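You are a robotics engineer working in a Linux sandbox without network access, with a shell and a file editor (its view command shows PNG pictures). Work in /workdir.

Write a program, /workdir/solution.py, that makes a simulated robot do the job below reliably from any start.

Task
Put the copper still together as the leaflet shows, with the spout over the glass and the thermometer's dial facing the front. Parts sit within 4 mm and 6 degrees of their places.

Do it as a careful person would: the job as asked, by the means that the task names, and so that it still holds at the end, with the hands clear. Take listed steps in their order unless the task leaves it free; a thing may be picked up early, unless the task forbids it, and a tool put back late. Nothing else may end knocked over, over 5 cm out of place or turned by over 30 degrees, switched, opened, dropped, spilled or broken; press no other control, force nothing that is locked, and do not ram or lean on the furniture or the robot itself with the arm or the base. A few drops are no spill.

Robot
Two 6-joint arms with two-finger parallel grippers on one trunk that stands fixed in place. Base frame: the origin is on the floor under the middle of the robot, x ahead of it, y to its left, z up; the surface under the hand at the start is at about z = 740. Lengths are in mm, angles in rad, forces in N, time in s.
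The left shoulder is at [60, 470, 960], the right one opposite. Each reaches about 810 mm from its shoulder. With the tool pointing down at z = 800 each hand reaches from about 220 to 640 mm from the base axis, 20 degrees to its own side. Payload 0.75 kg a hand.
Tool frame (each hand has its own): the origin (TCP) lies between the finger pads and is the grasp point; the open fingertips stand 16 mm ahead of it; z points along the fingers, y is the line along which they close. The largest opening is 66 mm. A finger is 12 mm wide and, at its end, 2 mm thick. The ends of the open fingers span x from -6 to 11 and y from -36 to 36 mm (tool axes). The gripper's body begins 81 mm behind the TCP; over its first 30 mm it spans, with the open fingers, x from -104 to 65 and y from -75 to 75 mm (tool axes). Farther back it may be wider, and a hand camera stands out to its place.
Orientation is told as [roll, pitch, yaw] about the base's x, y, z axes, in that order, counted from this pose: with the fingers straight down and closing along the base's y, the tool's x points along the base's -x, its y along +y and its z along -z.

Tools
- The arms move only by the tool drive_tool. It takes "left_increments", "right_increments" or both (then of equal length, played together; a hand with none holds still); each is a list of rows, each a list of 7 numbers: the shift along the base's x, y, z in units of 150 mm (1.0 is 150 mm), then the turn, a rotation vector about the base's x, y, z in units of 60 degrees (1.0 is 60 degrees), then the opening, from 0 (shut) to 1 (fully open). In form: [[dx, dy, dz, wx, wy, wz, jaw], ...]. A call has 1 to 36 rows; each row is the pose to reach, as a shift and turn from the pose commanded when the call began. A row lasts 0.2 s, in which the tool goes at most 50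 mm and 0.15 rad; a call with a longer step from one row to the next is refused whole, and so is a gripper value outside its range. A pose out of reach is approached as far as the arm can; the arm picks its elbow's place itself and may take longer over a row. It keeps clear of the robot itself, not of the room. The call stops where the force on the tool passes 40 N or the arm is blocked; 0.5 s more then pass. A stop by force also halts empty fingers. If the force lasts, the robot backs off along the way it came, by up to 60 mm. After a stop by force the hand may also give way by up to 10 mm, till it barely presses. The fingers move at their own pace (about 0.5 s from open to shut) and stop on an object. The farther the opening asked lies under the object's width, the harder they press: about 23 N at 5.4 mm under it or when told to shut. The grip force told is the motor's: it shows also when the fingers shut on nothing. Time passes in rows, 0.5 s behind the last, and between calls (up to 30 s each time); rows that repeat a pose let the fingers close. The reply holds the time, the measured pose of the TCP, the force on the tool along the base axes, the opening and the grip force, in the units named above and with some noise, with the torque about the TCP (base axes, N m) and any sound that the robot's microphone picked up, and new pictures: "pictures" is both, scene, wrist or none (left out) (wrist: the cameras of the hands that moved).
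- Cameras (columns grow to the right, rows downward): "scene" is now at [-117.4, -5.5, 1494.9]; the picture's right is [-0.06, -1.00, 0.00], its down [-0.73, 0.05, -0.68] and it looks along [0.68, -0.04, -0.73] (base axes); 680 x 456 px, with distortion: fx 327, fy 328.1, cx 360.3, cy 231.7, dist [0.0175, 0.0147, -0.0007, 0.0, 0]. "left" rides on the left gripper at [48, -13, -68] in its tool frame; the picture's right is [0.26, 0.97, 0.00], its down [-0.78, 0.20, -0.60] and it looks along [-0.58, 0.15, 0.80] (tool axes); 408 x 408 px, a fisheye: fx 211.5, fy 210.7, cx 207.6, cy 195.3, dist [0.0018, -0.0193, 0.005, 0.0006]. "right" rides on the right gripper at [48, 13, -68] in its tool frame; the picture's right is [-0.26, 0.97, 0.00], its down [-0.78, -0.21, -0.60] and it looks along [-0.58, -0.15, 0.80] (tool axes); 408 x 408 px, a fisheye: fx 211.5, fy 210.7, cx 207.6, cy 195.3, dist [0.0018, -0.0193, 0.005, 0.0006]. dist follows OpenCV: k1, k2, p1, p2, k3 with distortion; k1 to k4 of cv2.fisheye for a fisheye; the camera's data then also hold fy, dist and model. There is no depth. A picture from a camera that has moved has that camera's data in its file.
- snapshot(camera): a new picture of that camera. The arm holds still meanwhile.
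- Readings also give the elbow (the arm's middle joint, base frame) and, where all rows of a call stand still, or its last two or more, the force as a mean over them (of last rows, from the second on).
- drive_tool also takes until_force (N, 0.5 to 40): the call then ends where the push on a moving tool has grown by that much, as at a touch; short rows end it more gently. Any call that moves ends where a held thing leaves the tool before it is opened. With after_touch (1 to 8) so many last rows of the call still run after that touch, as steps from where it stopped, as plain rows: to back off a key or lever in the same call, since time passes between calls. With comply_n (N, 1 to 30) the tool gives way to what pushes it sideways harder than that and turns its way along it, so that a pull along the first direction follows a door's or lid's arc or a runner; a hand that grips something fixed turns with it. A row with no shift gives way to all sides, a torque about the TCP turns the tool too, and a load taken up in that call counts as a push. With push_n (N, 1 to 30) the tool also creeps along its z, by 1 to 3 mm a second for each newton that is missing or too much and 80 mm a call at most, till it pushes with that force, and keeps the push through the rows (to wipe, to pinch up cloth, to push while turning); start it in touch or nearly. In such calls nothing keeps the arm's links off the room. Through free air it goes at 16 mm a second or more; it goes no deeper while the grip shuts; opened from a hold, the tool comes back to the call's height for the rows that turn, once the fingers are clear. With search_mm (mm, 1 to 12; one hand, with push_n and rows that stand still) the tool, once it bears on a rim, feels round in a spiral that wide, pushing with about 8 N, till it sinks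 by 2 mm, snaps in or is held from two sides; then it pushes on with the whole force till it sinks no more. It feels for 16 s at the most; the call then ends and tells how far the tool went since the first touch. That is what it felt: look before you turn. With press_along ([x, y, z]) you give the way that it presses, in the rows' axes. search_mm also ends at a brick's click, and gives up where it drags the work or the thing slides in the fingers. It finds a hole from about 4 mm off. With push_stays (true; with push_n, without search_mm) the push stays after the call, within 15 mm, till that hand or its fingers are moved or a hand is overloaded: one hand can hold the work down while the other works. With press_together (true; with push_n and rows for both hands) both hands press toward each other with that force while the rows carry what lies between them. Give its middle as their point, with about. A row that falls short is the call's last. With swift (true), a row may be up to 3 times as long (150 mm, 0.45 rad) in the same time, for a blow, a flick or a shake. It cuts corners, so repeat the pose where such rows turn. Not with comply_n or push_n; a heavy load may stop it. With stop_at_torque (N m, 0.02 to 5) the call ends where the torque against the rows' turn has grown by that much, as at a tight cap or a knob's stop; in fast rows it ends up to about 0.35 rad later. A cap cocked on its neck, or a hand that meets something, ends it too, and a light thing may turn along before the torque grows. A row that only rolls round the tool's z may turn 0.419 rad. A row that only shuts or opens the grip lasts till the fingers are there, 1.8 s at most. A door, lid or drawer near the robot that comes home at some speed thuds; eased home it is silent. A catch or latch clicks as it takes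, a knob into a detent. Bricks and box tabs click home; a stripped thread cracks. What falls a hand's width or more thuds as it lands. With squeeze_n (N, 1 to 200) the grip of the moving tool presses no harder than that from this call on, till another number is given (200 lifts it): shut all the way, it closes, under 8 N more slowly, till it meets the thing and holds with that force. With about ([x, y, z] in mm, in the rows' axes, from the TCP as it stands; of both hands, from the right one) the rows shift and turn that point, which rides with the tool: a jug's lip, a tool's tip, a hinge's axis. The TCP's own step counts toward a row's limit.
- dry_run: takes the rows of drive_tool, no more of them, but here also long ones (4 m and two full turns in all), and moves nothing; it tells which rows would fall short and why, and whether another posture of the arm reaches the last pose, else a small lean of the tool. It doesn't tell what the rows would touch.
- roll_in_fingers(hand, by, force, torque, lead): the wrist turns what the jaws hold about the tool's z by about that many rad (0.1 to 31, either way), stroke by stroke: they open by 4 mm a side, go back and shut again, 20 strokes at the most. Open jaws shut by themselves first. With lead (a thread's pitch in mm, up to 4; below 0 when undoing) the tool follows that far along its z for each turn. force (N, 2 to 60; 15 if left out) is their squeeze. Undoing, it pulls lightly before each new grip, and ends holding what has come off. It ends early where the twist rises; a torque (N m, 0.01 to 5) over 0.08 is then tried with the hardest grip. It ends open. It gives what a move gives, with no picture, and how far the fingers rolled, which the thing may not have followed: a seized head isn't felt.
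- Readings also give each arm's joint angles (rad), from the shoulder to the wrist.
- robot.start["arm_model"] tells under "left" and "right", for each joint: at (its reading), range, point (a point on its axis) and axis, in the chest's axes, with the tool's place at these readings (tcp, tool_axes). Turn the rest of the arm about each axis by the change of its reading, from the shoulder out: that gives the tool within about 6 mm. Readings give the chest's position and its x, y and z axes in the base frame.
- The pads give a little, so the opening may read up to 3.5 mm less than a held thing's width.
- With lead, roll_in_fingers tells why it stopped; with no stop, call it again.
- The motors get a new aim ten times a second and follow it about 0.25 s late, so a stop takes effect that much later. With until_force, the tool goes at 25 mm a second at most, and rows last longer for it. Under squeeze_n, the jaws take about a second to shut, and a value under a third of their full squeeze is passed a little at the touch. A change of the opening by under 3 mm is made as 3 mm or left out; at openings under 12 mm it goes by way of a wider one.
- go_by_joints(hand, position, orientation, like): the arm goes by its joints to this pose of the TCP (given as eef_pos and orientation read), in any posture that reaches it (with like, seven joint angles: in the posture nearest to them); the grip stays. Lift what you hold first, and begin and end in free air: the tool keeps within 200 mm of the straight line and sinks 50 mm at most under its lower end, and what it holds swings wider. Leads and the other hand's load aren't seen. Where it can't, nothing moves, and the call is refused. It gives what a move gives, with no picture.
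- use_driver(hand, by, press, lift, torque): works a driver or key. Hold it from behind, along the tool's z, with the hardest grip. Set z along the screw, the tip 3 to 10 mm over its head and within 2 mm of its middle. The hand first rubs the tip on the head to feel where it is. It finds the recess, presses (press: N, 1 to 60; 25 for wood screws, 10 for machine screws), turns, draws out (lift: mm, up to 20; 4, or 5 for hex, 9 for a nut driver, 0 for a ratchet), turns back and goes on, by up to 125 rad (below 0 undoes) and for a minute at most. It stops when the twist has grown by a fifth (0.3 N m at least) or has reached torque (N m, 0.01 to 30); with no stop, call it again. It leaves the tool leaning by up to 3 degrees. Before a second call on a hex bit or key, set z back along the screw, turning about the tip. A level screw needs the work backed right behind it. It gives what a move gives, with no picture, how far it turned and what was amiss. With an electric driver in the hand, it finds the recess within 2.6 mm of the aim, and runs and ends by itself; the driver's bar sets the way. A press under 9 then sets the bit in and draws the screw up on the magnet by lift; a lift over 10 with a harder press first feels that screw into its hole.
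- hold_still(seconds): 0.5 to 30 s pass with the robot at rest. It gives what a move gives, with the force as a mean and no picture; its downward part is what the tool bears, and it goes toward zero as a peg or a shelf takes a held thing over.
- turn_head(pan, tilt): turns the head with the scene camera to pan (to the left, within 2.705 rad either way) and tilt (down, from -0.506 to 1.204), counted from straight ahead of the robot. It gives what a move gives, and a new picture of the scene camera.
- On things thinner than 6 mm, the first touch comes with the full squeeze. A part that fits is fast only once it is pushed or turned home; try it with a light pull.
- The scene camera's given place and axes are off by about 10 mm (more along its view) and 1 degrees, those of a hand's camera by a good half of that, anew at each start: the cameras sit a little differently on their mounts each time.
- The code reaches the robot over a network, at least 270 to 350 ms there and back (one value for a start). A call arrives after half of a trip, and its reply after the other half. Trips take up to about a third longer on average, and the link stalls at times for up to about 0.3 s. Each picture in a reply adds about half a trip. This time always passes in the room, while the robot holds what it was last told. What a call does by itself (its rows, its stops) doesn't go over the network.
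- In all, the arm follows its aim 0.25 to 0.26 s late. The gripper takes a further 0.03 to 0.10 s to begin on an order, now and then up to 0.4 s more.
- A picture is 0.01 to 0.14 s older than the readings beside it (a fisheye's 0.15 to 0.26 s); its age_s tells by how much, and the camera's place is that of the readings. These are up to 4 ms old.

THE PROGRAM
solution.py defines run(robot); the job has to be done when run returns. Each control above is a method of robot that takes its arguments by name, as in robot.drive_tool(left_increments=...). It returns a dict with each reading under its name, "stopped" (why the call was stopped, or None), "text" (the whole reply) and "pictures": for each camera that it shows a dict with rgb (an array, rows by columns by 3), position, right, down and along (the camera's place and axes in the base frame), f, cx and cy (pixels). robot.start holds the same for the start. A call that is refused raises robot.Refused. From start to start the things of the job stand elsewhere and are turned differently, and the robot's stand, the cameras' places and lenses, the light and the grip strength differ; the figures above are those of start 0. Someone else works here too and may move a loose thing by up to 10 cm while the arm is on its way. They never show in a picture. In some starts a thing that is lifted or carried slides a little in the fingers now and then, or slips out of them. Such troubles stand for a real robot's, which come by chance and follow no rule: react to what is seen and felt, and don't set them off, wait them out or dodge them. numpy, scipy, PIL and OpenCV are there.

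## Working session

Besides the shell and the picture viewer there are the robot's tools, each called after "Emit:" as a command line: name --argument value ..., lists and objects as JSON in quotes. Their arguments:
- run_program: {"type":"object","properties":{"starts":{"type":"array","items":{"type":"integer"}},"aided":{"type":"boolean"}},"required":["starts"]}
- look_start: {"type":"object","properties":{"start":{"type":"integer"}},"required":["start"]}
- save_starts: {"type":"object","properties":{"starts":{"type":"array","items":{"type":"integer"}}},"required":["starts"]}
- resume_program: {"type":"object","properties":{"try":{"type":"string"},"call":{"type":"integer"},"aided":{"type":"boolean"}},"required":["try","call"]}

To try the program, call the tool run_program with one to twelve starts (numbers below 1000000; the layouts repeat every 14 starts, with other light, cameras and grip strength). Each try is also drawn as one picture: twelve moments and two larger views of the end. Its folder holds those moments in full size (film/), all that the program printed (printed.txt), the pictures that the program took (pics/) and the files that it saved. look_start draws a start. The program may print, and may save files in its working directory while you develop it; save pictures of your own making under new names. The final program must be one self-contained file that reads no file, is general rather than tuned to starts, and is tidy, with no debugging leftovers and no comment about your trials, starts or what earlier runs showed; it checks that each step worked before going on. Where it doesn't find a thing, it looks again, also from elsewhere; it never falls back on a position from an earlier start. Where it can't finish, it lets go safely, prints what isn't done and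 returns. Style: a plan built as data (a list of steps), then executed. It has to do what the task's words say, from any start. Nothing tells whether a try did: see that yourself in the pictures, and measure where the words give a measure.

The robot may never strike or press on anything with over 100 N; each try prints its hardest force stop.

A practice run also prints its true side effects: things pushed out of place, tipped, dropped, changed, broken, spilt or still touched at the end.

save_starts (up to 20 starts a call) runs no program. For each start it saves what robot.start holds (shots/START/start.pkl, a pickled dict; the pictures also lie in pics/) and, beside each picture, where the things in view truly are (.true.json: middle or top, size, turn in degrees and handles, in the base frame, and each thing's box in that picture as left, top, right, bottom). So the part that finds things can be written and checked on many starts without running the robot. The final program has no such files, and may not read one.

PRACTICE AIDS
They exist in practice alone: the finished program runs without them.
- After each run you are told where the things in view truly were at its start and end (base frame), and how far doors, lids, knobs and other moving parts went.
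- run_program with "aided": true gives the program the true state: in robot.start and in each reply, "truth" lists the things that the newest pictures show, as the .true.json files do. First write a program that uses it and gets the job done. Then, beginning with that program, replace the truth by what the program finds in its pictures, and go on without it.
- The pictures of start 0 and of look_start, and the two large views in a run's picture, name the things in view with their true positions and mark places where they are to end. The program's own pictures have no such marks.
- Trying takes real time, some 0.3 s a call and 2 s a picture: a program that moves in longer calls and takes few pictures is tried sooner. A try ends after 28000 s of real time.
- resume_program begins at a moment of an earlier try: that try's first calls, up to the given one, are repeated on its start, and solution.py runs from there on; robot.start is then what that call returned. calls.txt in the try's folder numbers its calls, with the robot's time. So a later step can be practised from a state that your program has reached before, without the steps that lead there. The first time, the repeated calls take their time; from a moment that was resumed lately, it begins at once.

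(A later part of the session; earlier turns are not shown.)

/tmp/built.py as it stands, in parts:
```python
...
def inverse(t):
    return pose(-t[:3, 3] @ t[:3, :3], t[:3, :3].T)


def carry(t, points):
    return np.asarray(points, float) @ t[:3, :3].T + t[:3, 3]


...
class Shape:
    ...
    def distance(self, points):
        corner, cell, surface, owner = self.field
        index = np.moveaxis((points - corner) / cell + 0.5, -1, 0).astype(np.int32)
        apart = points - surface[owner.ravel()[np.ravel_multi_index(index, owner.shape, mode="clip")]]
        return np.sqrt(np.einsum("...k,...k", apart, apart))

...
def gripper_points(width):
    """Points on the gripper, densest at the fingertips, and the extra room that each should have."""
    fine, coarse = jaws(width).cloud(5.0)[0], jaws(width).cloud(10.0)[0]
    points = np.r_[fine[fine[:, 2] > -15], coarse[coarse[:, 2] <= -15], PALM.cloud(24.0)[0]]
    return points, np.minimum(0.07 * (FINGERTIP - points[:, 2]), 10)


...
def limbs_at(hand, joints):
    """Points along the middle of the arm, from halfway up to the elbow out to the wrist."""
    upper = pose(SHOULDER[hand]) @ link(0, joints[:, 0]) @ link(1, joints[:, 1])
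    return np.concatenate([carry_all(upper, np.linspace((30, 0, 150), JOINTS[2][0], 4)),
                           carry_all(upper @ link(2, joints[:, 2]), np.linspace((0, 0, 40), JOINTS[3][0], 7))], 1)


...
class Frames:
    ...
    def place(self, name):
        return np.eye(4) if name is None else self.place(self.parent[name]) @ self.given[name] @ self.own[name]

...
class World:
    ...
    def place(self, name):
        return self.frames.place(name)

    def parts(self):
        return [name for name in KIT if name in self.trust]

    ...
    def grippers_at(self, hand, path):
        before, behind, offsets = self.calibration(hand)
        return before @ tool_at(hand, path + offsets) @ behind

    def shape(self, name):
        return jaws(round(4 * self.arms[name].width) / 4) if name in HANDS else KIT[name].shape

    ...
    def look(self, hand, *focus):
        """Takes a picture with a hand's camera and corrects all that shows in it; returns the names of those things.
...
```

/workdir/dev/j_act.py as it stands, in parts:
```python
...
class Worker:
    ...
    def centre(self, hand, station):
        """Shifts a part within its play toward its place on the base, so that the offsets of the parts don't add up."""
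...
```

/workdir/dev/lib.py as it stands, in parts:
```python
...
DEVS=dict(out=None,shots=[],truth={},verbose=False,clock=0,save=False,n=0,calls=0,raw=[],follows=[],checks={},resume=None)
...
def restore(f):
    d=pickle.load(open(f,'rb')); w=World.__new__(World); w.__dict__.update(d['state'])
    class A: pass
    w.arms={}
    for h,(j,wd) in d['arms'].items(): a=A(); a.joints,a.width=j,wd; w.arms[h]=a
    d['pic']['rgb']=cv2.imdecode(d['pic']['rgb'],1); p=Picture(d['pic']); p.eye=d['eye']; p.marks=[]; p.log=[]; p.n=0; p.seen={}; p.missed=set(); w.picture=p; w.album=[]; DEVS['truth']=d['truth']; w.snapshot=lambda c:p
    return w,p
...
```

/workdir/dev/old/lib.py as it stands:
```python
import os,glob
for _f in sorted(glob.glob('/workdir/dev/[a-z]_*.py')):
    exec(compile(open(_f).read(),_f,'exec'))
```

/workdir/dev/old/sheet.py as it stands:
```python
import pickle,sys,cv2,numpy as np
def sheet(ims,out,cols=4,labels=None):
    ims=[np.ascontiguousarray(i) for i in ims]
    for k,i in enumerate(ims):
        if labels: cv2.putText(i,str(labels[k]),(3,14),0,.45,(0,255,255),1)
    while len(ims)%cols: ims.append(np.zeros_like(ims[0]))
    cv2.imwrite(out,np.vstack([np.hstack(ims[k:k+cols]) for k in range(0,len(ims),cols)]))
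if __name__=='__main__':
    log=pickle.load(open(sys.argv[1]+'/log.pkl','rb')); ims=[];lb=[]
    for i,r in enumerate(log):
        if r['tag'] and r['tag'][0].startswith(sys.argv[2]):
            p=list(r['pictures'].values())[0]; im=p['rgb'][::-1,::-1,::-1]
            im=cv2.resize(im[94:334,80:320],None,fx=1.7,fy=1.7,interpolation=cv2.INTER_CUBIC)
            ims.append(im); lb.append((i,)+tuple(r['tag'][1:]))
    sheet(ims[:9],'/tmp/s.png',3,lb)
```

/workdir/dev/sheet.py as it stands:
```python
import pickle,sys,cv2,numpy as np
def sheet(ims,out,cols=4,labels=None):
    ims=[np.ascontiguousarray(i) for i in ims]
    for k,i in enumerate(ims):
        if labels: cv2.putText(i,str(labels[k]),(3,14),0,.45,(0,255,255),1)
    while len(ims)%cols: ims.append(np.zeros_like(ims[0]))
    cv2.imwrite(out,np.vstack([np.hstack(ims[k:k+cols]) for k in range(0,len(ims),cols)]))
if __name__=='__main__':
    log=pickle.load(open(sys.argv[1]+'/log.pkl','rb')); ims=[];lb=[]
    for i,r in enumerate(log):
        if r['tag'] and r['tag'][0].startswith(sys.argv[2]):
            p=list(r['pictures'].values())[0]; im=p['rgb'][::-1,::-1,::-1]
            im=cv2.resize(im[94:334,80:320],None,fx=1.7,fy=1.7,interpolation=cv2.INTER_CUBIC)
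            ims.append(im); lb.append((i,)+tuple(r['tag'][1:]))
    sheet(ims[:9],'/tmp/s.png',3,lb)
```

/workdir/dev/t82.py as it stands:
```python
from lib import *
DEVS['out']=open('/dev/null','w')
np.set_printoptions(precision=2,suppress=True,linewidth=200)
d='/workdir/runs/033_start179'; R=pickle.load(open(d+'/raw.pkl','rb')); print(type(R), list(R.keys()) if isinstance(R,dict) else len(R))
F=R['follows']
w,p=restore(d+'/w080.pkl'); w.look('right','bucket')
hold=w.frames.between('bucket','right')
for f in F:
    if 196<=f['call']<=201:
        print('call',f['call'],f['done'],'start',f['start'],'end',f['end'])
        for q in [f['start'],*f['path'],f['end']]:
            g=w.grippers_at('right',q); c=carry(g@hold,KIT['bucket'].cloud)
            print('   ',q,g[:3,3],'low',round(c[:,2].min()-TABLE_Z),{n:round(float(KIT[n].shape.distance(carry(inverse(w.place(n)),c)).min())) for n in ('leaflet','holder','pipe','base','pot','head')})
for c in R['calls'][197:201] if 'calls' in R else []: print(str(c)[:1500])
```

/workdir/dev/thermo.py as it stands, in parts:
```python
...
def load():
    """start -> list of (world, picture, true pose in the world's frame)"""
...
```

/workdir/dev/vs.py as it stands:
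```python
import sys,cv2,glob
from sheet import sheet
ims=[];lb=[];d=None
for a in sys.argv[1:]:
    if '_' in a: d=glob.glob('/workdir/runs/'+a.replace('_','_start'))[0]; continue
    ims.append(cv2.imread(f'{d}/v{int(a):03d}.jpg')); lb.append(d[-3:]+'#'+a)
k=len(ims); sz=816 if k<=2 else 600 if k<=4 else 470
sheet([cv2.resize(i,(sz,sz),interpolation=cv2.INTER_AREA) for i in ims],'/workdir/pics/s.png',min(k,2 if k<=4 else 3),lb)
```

```bash
cd /workdir/dev; sed -i "s/F=R\['follows'\]/F=R[1]/; s/^for c in R\['calls'\].*//" t82.py; python t82.py 2>&1 | cut -c1-260; grep -n -B14 -A14 STOP ../runs/033_start179/out.txt | cut -c1-220
```

```text
<class 'tuple'> 2
call 197 True start [ 0.7   1.03  0.77  0.47  0.79 -0.87] end [ 0.71  1.01  0.73  0.44  0.87 -0.82]
    [ 0.7   1.03  0.77  0.47  0.79 -0.87] [542.64  15.14 842.02] low -1 {'leaflet': 118, 'holder': 135, 'pipe': 159, 'base': 113, 'pot': 124, 'head': 163}
    [ 0.7   1.01  0.75  0.46  0.83 -0.84] [542.64  15.14 859.52] low 16 {'leaflet': 119, 'holder': 135, 'pipe': 160, 'base': 113, 'pot': 124, 'head': 156}
    [ 0.7   0.99  0.73  0.44  0.86 -0.82] [542.64  15.14 877.02] low 34 {'leaflet': 124, 'holder': 136, 'pipe': 161, 'base': 115, 'pot': 124, 'head': 149}
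    [ 0.71  1.01  0.73  0.44  0.87 -0.82] [540.66  14.61 866.36] low 24 {'leaflet': 123, 'holder': 135, 'pipe': 160, 'base': 111, 'pot': 121, 'head': 151}
call 199 True start [ 0.71  1.    0.73  0.43  0.86 -0.82] end [ 0.71  1.    0.72  0.42  0.89 -0.8 ]
    [ 0.71  1.    0.73  0.43  0.86 -0.82] [539.86  14.6  867.03] low 24 {'leaflet': 124, 'holder': 135, 'pipe': 160, 'base': 110, 'pot': 121, 'head': 150}
    [ 0.71  0.99  0.72  0.42  0.89 -0.8 ] [539.86  14.6  877.53] low 35 {'leaflet': 128, 'holder': 136, 'pipe': 161, 'base': 111, 'pot': 121, 'head': 146}
    [ 0.71  1.    0.72  0.42  0.89 -0.8 ] [537.91  13.69 871.86] low 29 {'leaflet': 127, 'holder': 134, 'pipe': 160, 'base': 107, 'pot': 118, 'head': 146}
call 200 False start [ 0.71  1.    0.72  0.42  0.89 -0.8 ] end [ 0.74  0.91  0.92  0.32  0.82 -0.63]
    [ 0.71  1.    0.72  0.42  0.89 -0.8 ] [537.91  13.69 871.86] low 29 {'leaflet': 127, 'holder': 134, 'pipe': 160, 'base': 107, 'pot': 118, 'head': 146}
    [ 0.71  0.99  0.72  0.42  0.89 -0.8 ] [539.86  14.6  877.53] low 35 {'leaflet': 128, 'holder': 136, 'pipe': 161, 'base': 111, 'pot': 121, 'head': 146}
    [ 0.73  0.84  0.88  0.35  0.83 -0.67] [525.79   6.95 917.49] low 75 {'leaflet': 158, 'holder': 146, 'pipe': 159, 'base': 112, 'pot': 106, 'head': 123}
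    [ 0.76  0.72  1.02  0.27  0.76 -0.53] [511.54  -2.27 937.47] low 95 {'leaflet': 182, 'holder': 138, 'pipe': 151, 'base': 112, 'pot': 91, 'head': 107}
    [ 0.78  0.62  1.14  0.17  0.72 -0.36] [497.24 -12.92 957.44] low 115 {'leaflet': 205, 'holder': 135, 'pipe': 144, 'base': 118, 'pot': 78, 'head': 92}
    [ 0.81  0.53  1.23  0.05  0.71 -0.17] [483.   -24.85 977.42] low 135 {'leaflet': 232, 'holder': 138, 'pipe': 141, 'base': 129, 'pot': 69, 'head': 76}
    [ 0.84  0.46  1.35 -0.08  0.66  0.03] [468.93 -37.88 977.42] low 135 {'leaflet': 250, 'holder': 136, 'pipe': 137, 'base': 113, 'pot': 55, 'head': 60}
    [ 0.87  0.4   1.45 -0.22  0.63  0.24] [455.11 -51.87 977.4 ] low 135 {'leaflet': 269, 'holder': 138, 'pipe': 137, 'base': 97, 'pot': 43, 'head': 47}
    [ 0.9   0.3   1.39 -0.29  0.81  0.37] [ 441.61  -66.64 1037.31] low 195 {'leaflet': 312, 'holder': 186, 'pipe': 164, 'base': 131, 'pot': 73, 'head': 45}
    [ 0.92  0.24  1.47 -0.39  0.82  0.54] [ 428.48  -82.03 1037.31] low 195 {'leaflet': 331, 'holder': 192, 'pipe': 170, 'base': 123, 'pot': 67, 'head': 38}
    [ 0.95  0.19  1.54 -0.48  0.85  0.69] [ 415.76  -97.87 1037.31] low 195 {'leaflet': 350, 'holder': 201, 'pipe': 179, 'base': 119, 'pot': 64, 'head': 35}
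    [ 0.97  0.15  1.61 -0.55  0.88  0.83] [ 403.46 -114.02 1037.28] low 195 {'leaflet': 367, 'holder': 213, 'pipe': 190, 'base': 116, 'pot': 64, 'head': 35}
    [ 0.99  0.1   1.67 -0.6   0.92  0.95] [ 391.59 -130.3  1037.24] low 195 {'leaflet': 380, 'holder': 227, 'pipe': 205, 'base': 116, 'pot': 67, 'head': 37}
    [ 1.01  0.06  1.72 -0.64  0.96  1.05] [ 380.13 -146.59 1037.21] low 195 {'leaflet': 392, 'holder': 234, 'pipe': 217, 'base': 116, 'pot': 72, 'head': 44}
    [ 1.02  0.05  1.87 -0.73  0.9   1.23] [ 369.04 -162.75  997.18] low 155 {'leaflet': 393, 'holder': 215, 'pipe': 211, 'base': 76, 'pot': 36, 'head': 44}
    [ 1.04  0.01  1.92 -0.74  0.94  1.3 ] [ 358.29 -178.65  997.16] low 155 {'leaflet': 405, 'holder': 222, 'pipe': 220, 'base': 76, 'pot': 41, 'head': 57}
    [ 1.04  0.09  2.02 -0.84  0.81  1.45] [ 358.29 -178.65  945.8 ] low 104 {'leaflet': 379, 'holder': 195, 'pipe': 210, 'base': 24, 'pot': 19, 'head': 56}
    [ 0.74  0.91  0.92  0.32  0.82 -0.63] [515.15  -0.22 853.04] low 7 {'leaflet': 157, 'holder': 121, 'pipe': 156, 'base': 73, 'pot': 91, 'head': 128}
159-    released true [131.9   0.1  16.5] yaw -138 tilt 0
160-  check bucket 269.2 -72.6 mm tilt 0.1 turn 68.8 true [-93.1 223.8   0.5] yaw 69 tilt 0
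161-STEP c188 t475 put the bucket in its place unsure: []
162-  check bucket 269.2 -72.6 mm tilt 0.1 turn 68.8 true [-93.1 223.8   0.5] yaw 69 tilt 0
163-  plan bucket: right cost 1.3 of 1.3 (direct 1.3) width 21.2 swivel 0 tilt 40
164-   #77 c191 r righ 0.92/1.2 buck 0.85/1.1v7 bucket [-1.8 -4.2  0.1] yaw -0.4 tilt 0.0/0
165-    approach 28: off 51.7 mm 0.2 deg [ -1.6   1.7 -51.7]
166-   #78 c193 r righ 0.93/1.2 buck 0.78/1.1v5 bucket [-1.8 -4.3  0.2] yaw -0.4 tilt 0.0/0
167-    approach 0: off 29.5 mm 0.2 deg [ -0.9   0.6 -29.5]
168-   #79 c195 r righ 0.92/1.1 buck 0.70/1.0v3 bucket [-1.8 -4.3  0.2] yaw -0.4 tilt 0.1/0
169-    approach 0: off 1.3 mm 0.2 deg [-0.7  1.1  0.1]
170-    closed: width 21.8 of 21.2, grip off [-1.1  0.   1.1 -0.1 -0.3 -0.1]
171-   #80 c198 r buck 0.66/1.4~v-0 bucket [-2.1  0.3  0.9] yaw 11.7 tilt 0.7/1
172-  to base [55.1  0.  72.6] 0
173:STOP right stopped in row 7 (right hand): the force on the tool passed its limit at 40 N (the readings are from after the stop); the commanded pose is now the measured one []
174-HITCH the right arm was stopped
175-STEP c200 t501 put the burner in its place unsure: ['base']
176-      jump bucket 0.60 6.1 -> 0.72 [ 2.3  7.1  1.1  4.8 -1.6 -0. ]
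177-   #81 c201 r buck 0.72/0.8~v0 bucket [-1.6 -0.1  0.5] yaw 12.9 tilt 2.2/3
178-  to None [ 322.5 -450.1  740. ] 30
179-   #82 c205 r buck 0.64/0.4~v0 base 0.63/0.7 hold 0.88/0.6 pot 0.48/0.5v6 pipe 0.75/0.3v17 triv 0.53/0.4~ head 0.72/0.7 bucket [-5.7 -0.7  0.8] yaw 12.9 tilt 1.1/1
180-   #83 c207 r buck 0.58/0.3~v0 base 0.68/0.3 hold 0.90/0.3 pot 0.56/0.5v3 pipe 0.67/0.2v12 triv 0.52/0.4~ head 0.81/0.2 bucket [-5.6 -0.6  0.5] yaw 12.9 tilt 0.3/0
181-    to 6.0 [0. 0. 0.] off [-4.2  1.3  5.6] [1.7, -1.3, 0.8] true [ 306.5 -105.9    5.5] yaw 93 tilt 0
182-   #84 c209 r buck 0.56/0.4~v0 base 0.67/0.3 hold 0.90/0.3 pot 0.52/0.2v1 pipe 0.70/0.2v12 triv 0.57/0.3~ head 0.79/0.2 bucket [-5.9 -1.1  0.4] yaw 12.3 tilt 0.5/0
183-    to 6.0 [0. 0. 0.] off [-3.5  1.9  6.5] [-2.5, 0.3, -2.2] true [ 306.1 -104.7    6.5] yaw 94 tilt 0
184-   #85 c211 r buck 0.57/0.1~v0 base 0.67/0.3 hold 0.90/0.4 pot 0.55/0.4v5 pipe 0.69/0.2v15 triv 0.54/0.3~ head 0.81/0.1 bucket [-5.8 -0.8  0.1] yaw 12.1 tilt 0.2/0
185-    to 6.0 [0. 0. 0.] off [-1.2 -1.1  6.2] [-5.7, 1.0, -0.9] true [ 309.5 -103.4    6.5] yaw 94 tilt 0
186-   #86 c213 r buck 0.58/0.2~v0 base 0.69/0.4 hold 0.91/0.2 pot 0.58/0.3v5 pipe 0.69/0.2v14 triv 0.56/0.4~ head 0.85/0.2 bucket [-5.6 -1.4  0.4] yaw 11.9 tilt 0.0/0
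187-    to -3.0 [0. 0. 0.] off [-2.9  0.5  0.4] [0.0, -4.2, 12.2] true [ 307.1 -104.9    0.5] yaw 94 tilt 0
```

```bash
cd /workdir; cat dev/h_world.py
```

```text
# ---------------------------------------------------------------- what the robot knows

ROUGH, SEEN, SURE = range(3)  # how well a part's pose is known
DIAL_MARKS = 0.06  # unevenness of the light on a face from which it counts as the dial
PERCHES = {"pipe": pose((-27.5, 0, 12)), "thermometer": pose((94, 0, 46.5))}  # in the holder
WELL = pose((-40, 0, 116))  # the thermometer's place in the pipe


def on_table(part, place, shift, turn):
    """Covariance of a part's pose when it may lie anywhere near, but flat on the table."""
    spin = 0 if part.symmetry == ROUND and place[2, 2] > 0.99 else turn
    return told_in(pose(rot=place[:3, :3].T), variance((shift, shift, 0.3), (0.2, 0.2, spin)))


class World:
    """The arms, the cameras and the parts, with their poses kept up to date from pictures."""

    def __init__(self, robot):
        self.robot, self.frames = robot, Frames()
        self.arms = {hand: Arm(robot, hand) for hand in HANDS}
        self.mounts, self.synced, self.trust = {}, {}, {}
        self.table, self.picture, self.touched = None, None, set()
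        self.shunned = {hand: [] for hand in HANDS}  # poses of each gripper at which something went wrong
        self.album, self.lead, self.dial_odds = [], 0.0, 0.0  # the views of the thermometer, and what they tell
        self.frames.put("scene camera", None, np.eye(4), variance((8, 8, 12), 1.0))
        for hand, arm in self.arms.items():
            chain = [(f"{hand} stand", variance(6, 0.6))]
            chain += [(f"{hand} joint {k}", variance(0, 2.2 * np.eye(3)[axis])) for k, (_, axis) in enumerate(JOINTS)]
            chain += [(f"{hand} flange", variance(3, 1.5)), (hand, SWAY), (f"{hand} camera", MOUNT)]
            for (name, cov), parent in zip(chain, [None] + [name for name, _ in chain]):
                self.frames.put(name, parent, np.eye(4), cov)
            self.mounts[hand] = inverse(arm.tool) @ Picture(robot.start["pictures"][hand]).told
            self.frames.given[f"{hand} stand"] = pose(SHOULDER[hand])
            self.frames.given[f"{hand} flange"] = pose(FINGERS_AT + (0, 0, WRIST_TO_TCP))
            self.frames.given[f"{hand} camera"] = pose(-FINGERS_AT) @ self.mounts[hand]
            self.synced[hand] = arm.joints
            self.sync(hand)

    def place(self, name):
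        return self.frames.place(name)

    def parts(self):
        return [name for name in KIT if name in self.trust]

    def centre(self, name):
        return carry(self.place(name), KIT[name].shape.centre)

    def lowest(self, name):
        return carry(self.place(name), KIT[name].coarse)[:, 2].min()

    def held(self, hand):
        return next((name for name in self.parts() if self.frames.parent[name] == hand), None)

    def sync(self, hand):
        joints = self.arms[hand].joints
        self.frames.fade(hand, np.exp(-np.abs(joints - self.synced[hand]).max() / 0.4), SWAY)
        self.synced[hand] = joints
        for k, angle in enumerate(joints):
            self.frames.given[f"{hand} joint {k}"] = link(k, angle)

    def calibration(self, hand):
        """What lies before and behind the nominal arm, and the offsets of its joints."""
        own = self.frames.own
        before = self.place(f"{hand} stand") @ pose(-SHOULDER[hand])
        behind = pose(FINGERS_AT) @ own[f"{hand} flange"] @ own[hand]
        return before, behind, np.array([rot_log(own[f"{hand} joint {k}"][:3, :3]).sum() for k in range(6)])

    def joints_for(self, hand, grippers):
        before, behind, offsets = self.calibration(hand)
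        return joints_for(hand, inverse(before) @ grippers @ inverse(behind)) - offsets

    def grippers_at(self, hand, path):
        before, behind, offsets = self.calibration(hand)
        return before @ tool_at(hand, path + offsets) @ behind

    def shape(self, name):
        return jaws(round(4 * self.arms[name].width) / 4) if name in HANDS else KIT[name].shape

    def bodies(self, eye, but=None):
        """The posed shapes that may show in a camera."""
        bodies = [(self.shape(name), self.place(name)) for name in (*self.parts(), *HANDS) if name != but]
        return bodies + [(PLATFORM, np.eye(4))] + [(PALM, self.place(hand)) for hand in HANDS if eye != f"{hand} camera"]

    def obstacles(self, but=None):
        things = [(KIT[name].shape, self.place(name)) for name in self.parts() if name != but]
        return things + [(PLATFORM, np.eye(4))]

    def snapshot(self, camera):
        reply = self.robot.snapshot(camera=camera)
        picture = Picture(reply["pictures"][camera])
        picture.eye, picture.seen, picture.missed, self.picture = f"{camera} camera", {}, set(), picture
        if camera in HANDS:
            self.arms[camera].joints = joints_for(camera, picture.told @ inverse(self.mounts[camera]))
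            self.sync(camera)
        else:
            self.frames.given[picture.eye] = picture.told
        dev_shot(self, picture, reply)  # DEV
        return picture

    def fit(self, picture, name, looseness=0.0, start=None):
        cov = self.frames.spread(name, picture.eye) + looseness
        others = self.bodies(picture.eye, name)
        return Fit(picture, self.place(picture.eye), self.shape(name), others, self.place(name), cov, start)

    def accept(self, picture, name, fit):
        dev_fit(self, picture, name, fit)  # DEV
        self.frames.update(name, picture.eye, inverse(self.place(picture.eye)) @ fit.place, fit.weight, fit.pull)
        picture.seen[name] = fit
        if name == "thermometer" and picture.fisheye:
            self.read_dial(picture)

    def track(self, picture, name, may_jump=False):
        """Corrects a pose from the picture, and notes in it whether the thing showed where it was expected."""
        fit, held = self.fit(picture, name), self.frames.parent[name] in HANDS
        if may_jump and (held or fit.support < 0.55 or fit.surprise > MOST_SURPRISE):
            jump = variance(4, 6) if KIT[name].pinches else on_table(KIT[name], self.place(name), 5, 3)
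            jump = self.slip(name, 4, 7) if held else jump
            loose = self.fit(picture, name, jump)
            if loose.support > max(fit.support + (0.08 if held else 0.15), FIRM_SUPPORT) or fit.surprise > MOST_SURPRISE:
                note("      jump", name, f"{fit.support:.2f} {fit.surprise:.1f} -> {loose.support:.2f}", untwist(inverse(self.place(name)) @ loose.place) / (1, 1, 1, DEG, DEG, DEG))  # DEV
                self.frames.loosen(name, jump)
                fit = loose
        if fit.support > GOOD_SUPPORT and fit.surprise < MOST_SURPRISE:
            spun = may_jump and KIT[name].axis is not None and (held or KIT[name].telltale) and self.spin(picture, name, fit)
            return self.accept(picture, name, spun or fit)
        dev_miss(self, picture, name, fit)  # DEV
        if fit.count > (20 if held else 80) and picture.fisheye and not POOR_SUPPORT < fit.support <= GOOD_SUPPORT:
            picture.missed.add(name)

    def find_fingers(self, hand, views):
        """Learns where a hand's camera sits from pictures of its fingers, each paired with their shape at that time."""
        eye = f"{hand} camera"

        def fits(place, cov):
            return [Fit(picture, self.place(eye), shape, [], place, cov) for picture, shape in views]

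        starts = [self.place(hand) @ pose(shift) for shift in itertools.product((-10, 0, 10), repeat=3)]
        found = sorted((fit for start in starts for fit in fits(start, variance(5, 0.3))), key=lambda fit: -fit.support)
        best = max((fit.place for fit in found[:36]), key=lambda place: sum(fit.support for fit in fits(place, variance(0.7, 0.1))))
        note("      fingers", [round(fit.support, 2) for fit in fits(best, variance(0.7, 0.1))], untwist(inverse(self.place(hand)) @ best) / (1, 1, 1, DEG, DEG, DEG))  # DEV
        self.frames.put(eye, hand, inverse(best @ self.frames.given[eye]) @ self.place(eye), variance(1.5, 0.6), self.frames.given[eye])

    def spin(self, picture, name, fit):
        """Looks for the spout, handles, well or stem of a part of which only the body shows; returns a better fit, if there is one."""
        axis, camera, others = KIT[name].axis, self.place(picture.eye), self.bodies(picture.eye, name)
        if fit.turn_votes(axis) > (-1.5 if name == "thermometer" else TURN_VOTES):
            return None
        places = [fit.place @ axis @ pose(rot=rot_z(a)) @ inverse(axis) for a in np.arange(-48, 49, 8) * DEG]
        best = max((Fit(picture, camera, KIT[name].shape, others, place, told_in(axis, variance(0.3, (0.4, 0.4, 4)))) for place in places),
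                   key=lambda trial: trial.turn_votes(axis))
        if DEVS["verbose"]: note("      spin?", name, f"{fit.turn_votes(axis):.1f} -> {best.turn_votes(axis):.1f}", untwist(inverse(self.place(name)) @ best.place)[3:] / DEG)  # DEV
        if best.turn_votes(axis) < max(fit.turn_votes(axis) + 5, TURN_VOTES) or best.support < fit.support - 0.03:
            return None
        note("      spin", name, f"{fit.turn_votes(axis):.1f} -> {best.turn_votes(axis):.1f}", untwist(inverse(self.place(name)) @ best.place) / (1, 1, 1, DEG, DEG, DEG))  # DEV
        self.frames.restart(name, inverse(self.place(name)) @ best.place, told_in(axis, variance(0.5, (1, 1, 5))))
        return best

    def slip(self, name, shift, turn):
        """Covariance of a held part's pose when it shifts and turns that much where it is pinched.
        The thermometer turns about its middle instead, so that a shift of its disc isn't taken for a swing of its hidden stem."""
        pivot = np.eye(4) if name == "thermometer" else self.frames.between(self.frames.parent[name], name) @ PINCH
        return told_in(pivot, variance(shift, turn))

    def swing(self, picture, name):
        """Looks for a held part that has swung round between the fingers."""
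        hand = self.frames.parent[name]
        pinch, camera, others = self.place(hand) @ PINCH, self.place(picture.eye), self.bodies(picture.eye, name)
        places = [pinch @ pose(rot=rot_y(a)) @ inverse(pinch) @ self.place(name) for a in np.arange(-108, 109, 12) * DEG]
        fit = max((Fit(picture, camera, KIT[name].shape, others, place, self.slip(name, 5, 6)) for place in places),
                  key=lambda fit: fit.support * min(fit.count, 60))
        note("      swing", name, f"{fit.support:.2f}", untwist(inverse(self.place(name)) @ fit.place) / (1, 1, 1, DEG, DEG, DEG))  # DEV
        if fit.support > FIRM_SUPPORT:
            self.frames.put(name, hand, inverse(self.place(hand)) @ fit.place, self.slip(name, 5, 6))
            self.accept(picture, name, fit)
            picture.missed.discard(name)

    def perch(self, name):
        """The place that the holder has for a part, if any."""
        return self.place("holder") @ PERCHES[name] if name in PERCHES and "holder" in self.trust else None

    def perched(self, name):
        return self.perch(name) is not None and gap(self.perch(name), self.place(name))[0] < 10

    def stacked(self, name):
        """Whether a part sits on the base, or is the base with parts on it."""
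        return any(self.frames.parent[other] == "base" for other in (self.parts() if name == "base" else [name]))

    def possible(self, name, place):
        """Whether the table or the holder can bear a part in this pose. The leaflet faces the robot; a laden base isn't turned round."""
        if name == "leaflet":
            return place[0, 0] > 0.5
        if name == "base" and self.stacked(name):
            return gap(place, self.place(name))[1] < 90 * DEG
        if self.perch(name) is None or self.fallen(name):
            return True
        if carry(place, KIT[name].cloud)[:, 2].min() > TABLE_Z + 6:
            return np.linalg.norm((self.perch(name) - place)[:2, 3]) < 22
        return np.any(np.abs(carry(inverse(self.place("holder")), place[:3, 3]))[:2] > (117, 32))

    def fallen(self, name):
        """Whether a part may have tipped over or come to lie on something."""
        return name in self.touched and len(KIT[name].pinches) > 0

    def search(self, picture, name, area, rests, loose, refuted, bearers=()):
        """The likeliest pose of a part in the area: its merit, the pose before the fit, its covariance and the fit."""
        part, camera, others = KIT[name], self.place(picture.eye), self.bodies(picture.eye, name)
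        search = Search(picture, camera, others, self.table, part, area, carry(rests[0], part.shape.centre)[2])
        found = [(score, place) for score, place in search.candidates(rests, 3 if loose else 6, refuted, bearers)
                 if self.possible(name, place)]
        top = max([score for score, _ in found], default=0)

        def examine(place):
            cov = variance(15, 12) if loose else on_table(part, place, 30, 15)
            self.frames.put("guess", None, place, cov)
            fit = Fit(picture, camera, part.shape, others, place, self.frames.spread("guess", picture.eye), place)
            merit = fit.support + (0.4 if picture.fisheye else 1.0) * search.slide(fit.place, 0)[0] / top
            dev_trial(name, merit, place, fit)  # DEV
            return merit, place, cov, fit

        trials = [examine(place) for score, place in found[:20 if loose else 10] if score > max(0.3 * top, 0)]
        if trials and part.symmetry != ROUND and part.pinches and not loose:
            _, place, _, fit = max(trials, key=lambda trial: trial[0])
            for _, spun in search.spins(fit.place):
                trials.append(examine(pose((*spun[:2, 3], place[2, 3]), rot_z(heading(spun @ inverse(place))) @ place[:3, :3])))
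        return max(trials, key=lambda trial: trial[0], default=None)

    def search_faint(self, picture, area, refuted):
        """Like `search`, for the thermometer, whose edges only stand out over several pictures."""
        part, picture.camera, picture.others = KIT["thermometer"], self.place(picture.eye), self.bodies(picture.eye, "thermometer")
        self.album = [*self.album[-5:], picture]
        charts = [Chart(view, view.camera, view.others, self.table, area, TABLE_Z + 12, 3) for view in self.album]
        spots = charts[0].spots(sum(chart.roundness(view) for chart, view in zip(charts, self.album)), 17, 6, refuted)
        starts = [shifted(part.rests[k], (*spot, 0)) for spot in spots for k in (0, 1, 3)]
        hosts = {"holder": PERCHES["thermometer"], "thermometer": np.eye(4)} | ({"pipe": WELL} if "thermometer" in self.touched else {})
        starts += [self.place(name) @ local for name, local in hosts.items() if self.trust.get(name)]
        place, count, rival = poll(self.album, part, starts or part.rests[:1], self.obstacles("thermometer"))
        self.lead, cov = count - rival, variance(2, 5) if "thermometer" in self.touched else on_table(part, place, 2, 8)
        self.frames.put("guess", None, place, cov)
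        note(f"      poll {len(self.album)} views {count:.0f}/{rival:.0f}", err("thermometer", place))  # DEV
        return count, place, cov, Fit(picture, picture.camera, part.shape, picture.others, place, self.frames.spread("guess", picture.eye), place)

    def find(self, picture, name, centre=None, reach=0.0, refuted=()):
        """Searches the table, or the area round `centre`, for a part and tracks it; tells whether it showed."""
        part, area = KIT[name], self.table if centre is None else centre[:2] + np.array([[-reach], [reach]])
        fallen, faint = self.fallen(name), name == "thermometer"
        aloft = fallen and centre is not None and centre[2] > TABLE_Z + 75
        bearers = self.obstacles(name) if fallen and not aloft else ()
        if faint:
            best = self.search_faint(picture, area, refuted)
        else:
            perched = [shifted(part.rests[0], PERCHES[name][:3, 3] * UP)] if self.perch(name) is not None else []
            rests = part.rests if fallen else part.rests[:1]
            best = None if aloft else self.search(picture, name, area, rests + perched, False, refuted, bearers)
        if fallen and (best is None or best[3].support < (0.5 * (self.lead < 10) if faint else 0.8)):
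            rests = [shifted(rest, UP * (centre[2] - carry(rest, part.shape.centre)[2] if aloft else 6)) for rest in part.tumbles]
            other = self.search(picture, name, area, rests, True, refuted, bearers)
            if best is None or other and other[3].support > best[3].support + 0.1 and other[3].votes > best[3].votes:
                best = other
        if best is None or best[3].support < (GOOD_SUPPORT if faint else FIRM_SUPPORT if picture.fisheye else GOOD_SUPPORT / 3):
            return False
        _, place, cov, fit = best
        alike = part.likest(fit.place, self.place(name)) if name in self.trust else None
        near = alike is not None and np.all(np.less(gap(alike, self.place(name)), (6, 20 * DEG) if faint else (40, 30 * DEG)))
        again = self.fit(picture, name, start=alike) if near else picture.seen.get(name)
        if again and (near or not fit.shows_turn):
            holds = again.surprise < MOST_SURPRISE and again.support > fit.support - (0.15 if faint or not near else 0.04)
        else:
            holds = again and fallen and again.votes > fit.votes
        if not holds:
            self.forget(name)
            self.frames.put(name, None, place, cov)
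            self.accept(picture, name, fit)
        elif name not in picture.seen:
            self.accept(picture, name, again)
        self.trust[name] = max(self.trust.get(name, ROUGH), SEEN if picture.fisheye else ROUGH)
        return True

    def turn_shows(self, name):
        part, fit = KIT[name], self.picture.seen.get(name)
        return bool(fit) and (part.symmetry == ROUND or fit.shows_turn and not (part.telltale and fit.turn_votes(part.axis) < TURN_VOTES))

    def settled(self, name):
        """Whether the newest picture leaves no doubt about which way a part is turned."""
        turns = np.diag(self.frames.spread(name, self.picture.eye))[3:5 if KIT[name].symmetry == ROUND else 6]
        if name == "thermometer" and self.frames.parent[name]:
            plain, turns = self.dial_odds > 1, turns[2:]
        elif name == "thermometer":
            plain = len(self.album) >= (3 if self.dial_odds > 1 else 6) + 2 * (self.lead <= 6)
        else:
            plain = self.turn_shows(name)
        return plain and turns.max() < ((1.5 if self.frames.parent[name] else 4) * DEG) ** 2

    def roofed(self, name):
        """Whether a part stands under the pot, where it hardly shows and can't get away."""
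        if name not in ("burner", "trivet") or self.frames.parent[name] != "base" or not self.trust.get("pot"):
            return False
        over = self.place("pot")[:3, 3] - self.place(name)[:3, 3]
        return np.hypot(*over[:2]) < 20 and over[2] > 30

    def doubt(self, *names, level=SEEN):
        for name in names:
            if name in self.trust and not self.roofed(name):
                self.trust[name] = min(self.trust[name], SEEN if self.frames.parent[name] else level)

    def doubt_near(self, point, reach):
        near = [name for name in self.parts() if name != "leaflet" and self.frames.parent[name] not in HANDS
                and np.linalg.norm((self.centre(name) - point)[:2]) < reach + KIT[name].shape.radius]
        self.doubt(*near)
        self.touched.update(near)

    def forget(self, name):
        self.trust.pop(name, None)
        if name == "thermometer":
            self.dial_odds = 0.0

    def drop(self, name):
        """Reckons with a part having fallen straight down from where it was last known to be."""
        place, falls = self.place(name), np.arange(0, max(self.lowest(name) - TABLE_Z, 0) + 2, 2.0)
        room = room_at(carry(place, KIT[name].coarse) - falls[:, None, None] * UP, 0, self.obstacles(name))
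        self.forget(name)
        self.frames.put(name, None, shifted(place, -falls[np.argmax(room < 2)] * UP), variance(100, 90))
        self.trust[name] = ROUGH
        self.doubt_near(self.centre(name), 120)

    def jostle(self, *names):
        """Allows for these things having shifted a little at a touch."""
        for name in set(names):
            self.frames.loosen(name, variance(0.3, 0.3) if KIT[name].pinches else on_table(KIT[name], self.place(name), 0.5, 0.2) / 2)

    def pin_stem(self):
        """Turns the estimate of a thermometer that stands in the well about its middle, till the stem is in the well too."""
        if not (self.trust.get("thermometer") and self.trust.get("pipe")):
            return
        middle, foot = carry(self.frames.between("thermometer", "pipe"), (0, 0, 0)), carry(WELL, (0, 0, -29))
        turn = turn_onto(UP, -carry(self.frames.between("pipe", "thermometer"), foot))
        if np.abs(middle - WELL[:3, 3]).max() < 5 and turn[2, 2] > np.cos(14 * DEG):
            self.frames.own["thermometer"] = self.frames.own["thermometer"] @ pose(rot=turn)

    def read_dial(self, picture):
        """Tells the thermometer's dial from its plain back by the marks on it, and turns the estimate to suit."""
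        camera, place = self.place(picture.eye), self.place("thermometer")
        eye = carry(inverse(place), camera[:3, 3])
        x, z = np.mgrid[-13:13.1, -13:13.1].reshape(2, -1)
        face = np.c_[x, np.full(len(x), 5.6 * np.sign(eye[1])), z][np.hypot(x, z) < 13.2]
        pixels, rays = picture.project(carry(inverse(camera) @ place, face)), carry(place, face) - camera[:3, 3]
        depth = cast_all(self.bodies(picture.eye, "thermometer"), camera[:3, 3], unit(rays))[0]
        shown = picture.inside(pixels) & (depth > np.linalg.norm(rays, axis=1))
        size = shown.mean() * abs(unit(eye)[1]) * (150 / np.linalg.norm(eye)) ** 2
        if shown.mean() < 0.9 or abs(unit(eye)[1]) < 0.35 or size < 0.25:
            return
        light = np.log(picture.sample(pixels[shown])[:, 1] + 14)
        trend = np.c_[face[shown], face[shown] ** 2]
        marks = np.std(light - trend @ np.linalg.lstsq(trend, light, rcond=None)[0])
        self.dial_odds += np.clip(2 * np.log(marks / DIAL_MARKS), -1.5, 1.5) * -np.sign(eye[1])
        note(f"      dial marks {marks:.3f} size {size:.2f} side {np.sign(eye[1])} odds {self.dial_odds:.1f}", dev_side(self, picture))  # DEV
        if self.dial_odds < 0:
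            self.frames.respin("thermometer", pose(rot=rot_z(np.pi)))
            self.dial_odds *= -1

    def prominence(self, picture, name):
        """How large a part shows in a picture, roughly."""
        points = carry(self.frames.between(name, picture.eye), KIT[name].coarse)
        shown = picture.inside(picture.project(points), 12).mean()
        return shown, np.sqrt(shown) * KIT[name].shape.radius / np.linalg.norm(points, axis=1).mean()

    def look(self, hand, *focus):
        """Takes a picture with a hand's camera and corrects all that shows in it; returns the names of those things.
        The things in `focus` may have jumped, but of those that sit on the base only the first."""
        picture, held = self.snapshot(hand), self.held(hand)
        if held:
            self.frames.loosen(held, self.slip(held, 0.3, 0.5))
            self.track(picture, held, True)
            if held not in picture.seen:
                self.swing(picture, held)
        elif (fit := self.fit(picture, hand)).support > FINGER_SUPPORT and fit.surprise < MOST_SURPRISE:
            self.accept(picture, hand, fit)
        sizes = {name: self.prominence(picture, name) for name in self.parts() if name not in ("leaflet", held)}
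        for name in sorted(sizes, key=lambda name: -sizes[name][1]):
            shown, size = sizes[name]
            if self.trust[name] > ROUGH and (size > 0.09 or name in focus):
                self.track(picture, name, name in (focus[:1] if self.frames.parent[name] == "base" else focus))
                if name in picture.missed and (shown > 0.9 or name in focus):
                    self.doubt(name)
            elif name not in (*self.touched, *focus, "thermometer") and shown > (0.85 if KIT[name].pinches else 0.55) and size > 0.12:
                self.find(picture, name, self.centre(name), 60)
        self.pin_stem()
        dev_looked(self, picture, picture.seen, focus)  # DEV
        return picture.seen

    def overview(self, names, refuted=()):
        """Roughly places these parts from a picture of the whole table; returns those that showed."""
        picture = self.snapshot("scene")
        if self.table is None:
            self.table = table_corners(picture, self.place(picture.eye))
        for name in self.parts():
            if self.trust[name] == SURE and self.frames.parent[name] not in HANDS:
                self.track(picture, name)
        found = []
        for name in names:
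            perch = None if name in self.touched or refuted else self.perch(name)
            if self.find(picture, name, None if perch is None else perch[:3, 3], 40, refuted):
                found.append(name)
        dev_looked(self, picture, picture.seen, list(names))  # DEV
        return found
```

```bash
cd /workdir/dev; cat > t83.py <<'E'
import pickle,numpy as np
np.set_printoptions(precision=1,suppress=True,linewidth=200)
raw,F=pickle.load(open('/workdir/runs/033_start179/raw.pkl','rb'))
for c,k,kw,r in raw:
    if 196<=c<=204:
        print(c,k,r.get('clock'),r.get('right_eef_pos'),r.get('right_contact_force'),r.get('right_wrist_torque'),r.get('right_width'),r.get('right_joint angles'),r.get('stopped'))
        if c==200:
            a=np.array(kw['right_increments']); print((a[:10]*[150,150,150,60,60,60,1]))
E
python t83.py; grep -n "^200\|^199\|^ *200" ../runs/033_start179/calls.txt | cut -c1-400; grep -l STOP ../runs/03[0-3]*/out.txt; grep -h STOP ../runs/03[0-3]*/out.txt | cut -c1-150
```

```text
196 drive_tool 493.7 [542.5, 25.1, 839.8] [3.1, 1.5, 3.1] [-0.12, 0.18, 0.05] 21.8 [0.703, 1.035, 0.0, 0.763, 0.471, 0.798, -0.869] None
197 drive_tool 496.1 [540.9, 24.7, 864.1] [1.8, 1.1, -6.9] [0.11, -0.09, -0.05] 20.8 [0.707, 1.009, 0.0, 0.721, 0.433, 0.869, -0.819] None
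198 snapshot None None None None None None None
199 drive_tool 498.9 [538.3, 23.8, 869.6] [1.1, 1.0, -5.7] [0.13, -0.09, -0.07] 20.8 [0.71, 0.998, 0.0, 0.719, 0.415, 0.892, -0.799] None
200 drive_tool 501.2 [516.2, 9.7, 851.2] [-9.5, -7.5, -1.3] [0.04, -0.17, -0.06] 20.8 [0.74, 0.913, 0.0, 0.918, 0.325, 0.817, -0.628] stopped in row 7 (right hand): the force on the tool passed its limit at 40 N (the readings are from after the stop); the commanded pose is now the measured one
[[  2.8  -2.2  -2.8   0.1   0.2  -0.5   0. ]
 [  4.4  -1.5   3.1   0.7  -0.3  -0.7   0. ]
 [ -0.4  -1.1  -4.4  -0.2   0.2  -0.3   0. ]
 [ -7.6  -5.   15.2  -0.    0.3  -2.9   0. ]
 [-15.9 -10.   34.3   0.2   0.3  -5.4   0. ]
 [-22.9 -14.7  43.8   0.3   0.4  -8.2   0. ]
 [-30.7 -19.9  53.1   0.6   0.4 -10.7   0. ]
 [-37.8 -25.4  62.5   0.7   0.5 -13.5   0. ]
 [-45.4 -31.2  71.9   1.    0.6 -16.2   0. ]
 [-52.6 -37.3  81.2   1.1   0.7 -19.1   0. ]]
201 snapshot None None None None None None None
202 drive_tool 505.0 [519.8, 12.1, 880.5] [-0.1, -0.1, -6.3] [0.12, -0.12, -0.04] 20.8 [0.738, 0.899, 0.0, 0.846, 0.311, 0.894, -0.602] None
203 drive_tool 513.1 [397.7, -411.1, 891.6] [8.1, -0.3, -3.8] [0.09, 0.16, 0.0] 20.8 [-0.124, 0.237, 0.0, 1.97, 0.559, 1.232, -2.227] None
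204 drive_tool 515.7 [320.7, -443.7, 873.0] [1.4, -0.8, 0.3] [0.04, 0.14, 0.1] 20.8 [-0.243, 0.127, 0.0, 2.218, 0.492, 1.21, -2.468] None
199:199 498.9 s drive_tool
200:200 501.2 s drive_tool
../runs/030_start145/out.txt
../runs/030_start146/out.txt
../runs/030_start147/out.txt
../runs/031_start151/out.txt
../runs/031_start154/out.txt
../runs/032_start166/out.txt
../runs/032_start170/out.txt
../runs/033_start179/out.txt
STOP right stopped in row 4 (right hand): the held thing left the tool; the commanded pose is now the measured one []
STOP right stopped in row 8 (right hand): the held thing left the tool; the commanded pose is now the measured one []
STOP left stopped in row 7 (left hand): the held thing left the tool; the commanded pose is now the measured one []
STOP left stopped in row 18 (left hand): the held thing left the tool; the commanded pose is now the measured one []
STOP left stopped in row 8 (left hand): the held thing left the tool; the commanded pose is now the measured one []
STOP left stopped in row 8 (left hand): the held thing left the tool; the commanded pose is now the measured one []
STOP left stopped in row 26 (left hand): the held thing left the tool; the commanded pose is now the measured one []
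STOP right stopped in row 7 (right hand): the force on the tool passed its limit at 40 N (the readings are from after the stop); the commanded pose is
```

```bash
cd /workdir/dev; cat > t84.py <<'E'
from lib import *
DEVS['out']=open('/dev/null','w')
d='/workdir/runs/033_start179'; raw,F=pickle.load(open(d+'/raw.pkl','rb'))
w,p=restore(d+'/w080.pkl'); w.look('right','bucket')
print({n:w.centre(n).round() for n in w.parts()})
print('left',w.arms['left'].joints, w.place('left')[:3,3])
f=[f for f in F if f['call']==200][0]
for q in [f['start'],*f['path'][:4],f['end']]:
    L=limbs_at('right',q[None])[0]; g=w.grippers_at('right',q)
    pts,pad=gripper_points(21.)
    print(q.round(2),'elbow',L[3].round(),'wrist',L[-1].round(),{n:(round(float(KIT[n].shape.distance(carry(inverse(w.place(n)),L)).min())),round(float((KIT[n].shape.distance(carry(inverse(w.place(n)),carry(g,pts)))-pad).min()))) for n in ('leaflet','holder','pipe','base','pot','head','glass')}, 'grip low',round((carry(g,pts)[:,2]-pad).min()-TABLE_Z))
E
python t84.py; python vs.py 033_179 79 80 81 82
```

```text
{'leaflet': array([804., -44., 875.]), 'base': array([ 348., -125.,  780.]), 'pot': array([327., -42., 842.]), 'bucket': array([561.,  16., 817.]), 'head': array([327., -43., 913.]), 'holder': array([ 599., -263.,  770.]), 'burner': array([328., -42., 774.]), 'glass': array([ 379., -253.,  781.]), 'trivet': array([331., -42., 777.]), 'pipe': array([ 608., -237.,  799.]), 'thermometer': array([ 520., -482.,  753.])}
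left [ 0.6 -0.   1.5  0.   1.7  0.6] [ 357.1  670.4 1099.8]
[ 0.7  1.   0.7  0.4  0.9 -0.8] elbow [ 276. -285. 1073.] wrist [ 501.  -91. 1028.] {'leaflet': (348, 210), 'holder': (266, 109), 'pipe': (249, 99), 'base': (227, 118), 'pot': (201, 65), 'head': (166, 59), 'glass': (251, 189)} grip low 116
[ 0.7  1.   0.7  0.4  0.9 -0.8] elbow [ 276. -285. 1074.] wrist [ 501.  -92. 1033.] {'leaflet': (349, 211), 'holder': (270, 112), 'pipe': (241, 102), 'base': (230, 121), 'pot': (204, 69), 'head': (169, 61), 'glass': (254, 193)} grip low 122
[ 0.7  0.8  0.9  0.3  0.8 -0.7] elbow [ 256. -294. 1116.] wrist [ 477.  -96. 1073.] {'leaflet': (388, 243), 'holder': (315, 153), 'pipe': (283, 129), 'base': (267, 145), 'pot': (237, 79), 'head': (186, 52), 'glass': (292, 215)} grip low 162
[ 0.8  0.7  1.   0.3  0.8 -0.5] elbow [ 237. -303. 1145.] wrist [ 452. -100. 1093.] {'leaflet': (417, 263), 'holder': (343, 180), 'pipe': (310, 150), 'base': (285, 154), 'pot': (250, 81), 'head': (189, 50), 'glass': (313, 215)} grip low 182
[ 0.8  0.6  1.1  0.2  0.7 -0.4] elbow [ 218. -312. 1169.] wrist [ 427. -105. 1113.] {'leaflet': (446, 285), 'holder': (372, 207), 'pipe': (338, 176), 'base': (301, 162), 'pot': (263, 92), 'head': (199, 45), 'glass': (332, 217)} grip low 202
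[ 0.7  0.9  0.9  0.3  0.8 -0.6] elbow [ 262. -285. 1097.] wrist [ 476.  -90. 1020.] {'leaflet': (366, 212), 'holder': (272, 110), 'pipe': (246, 101), 'base': (221, 103), 'pot': (192, 39), 'head': (154, 30), 'glass': (255, 178)} grip low 96
```

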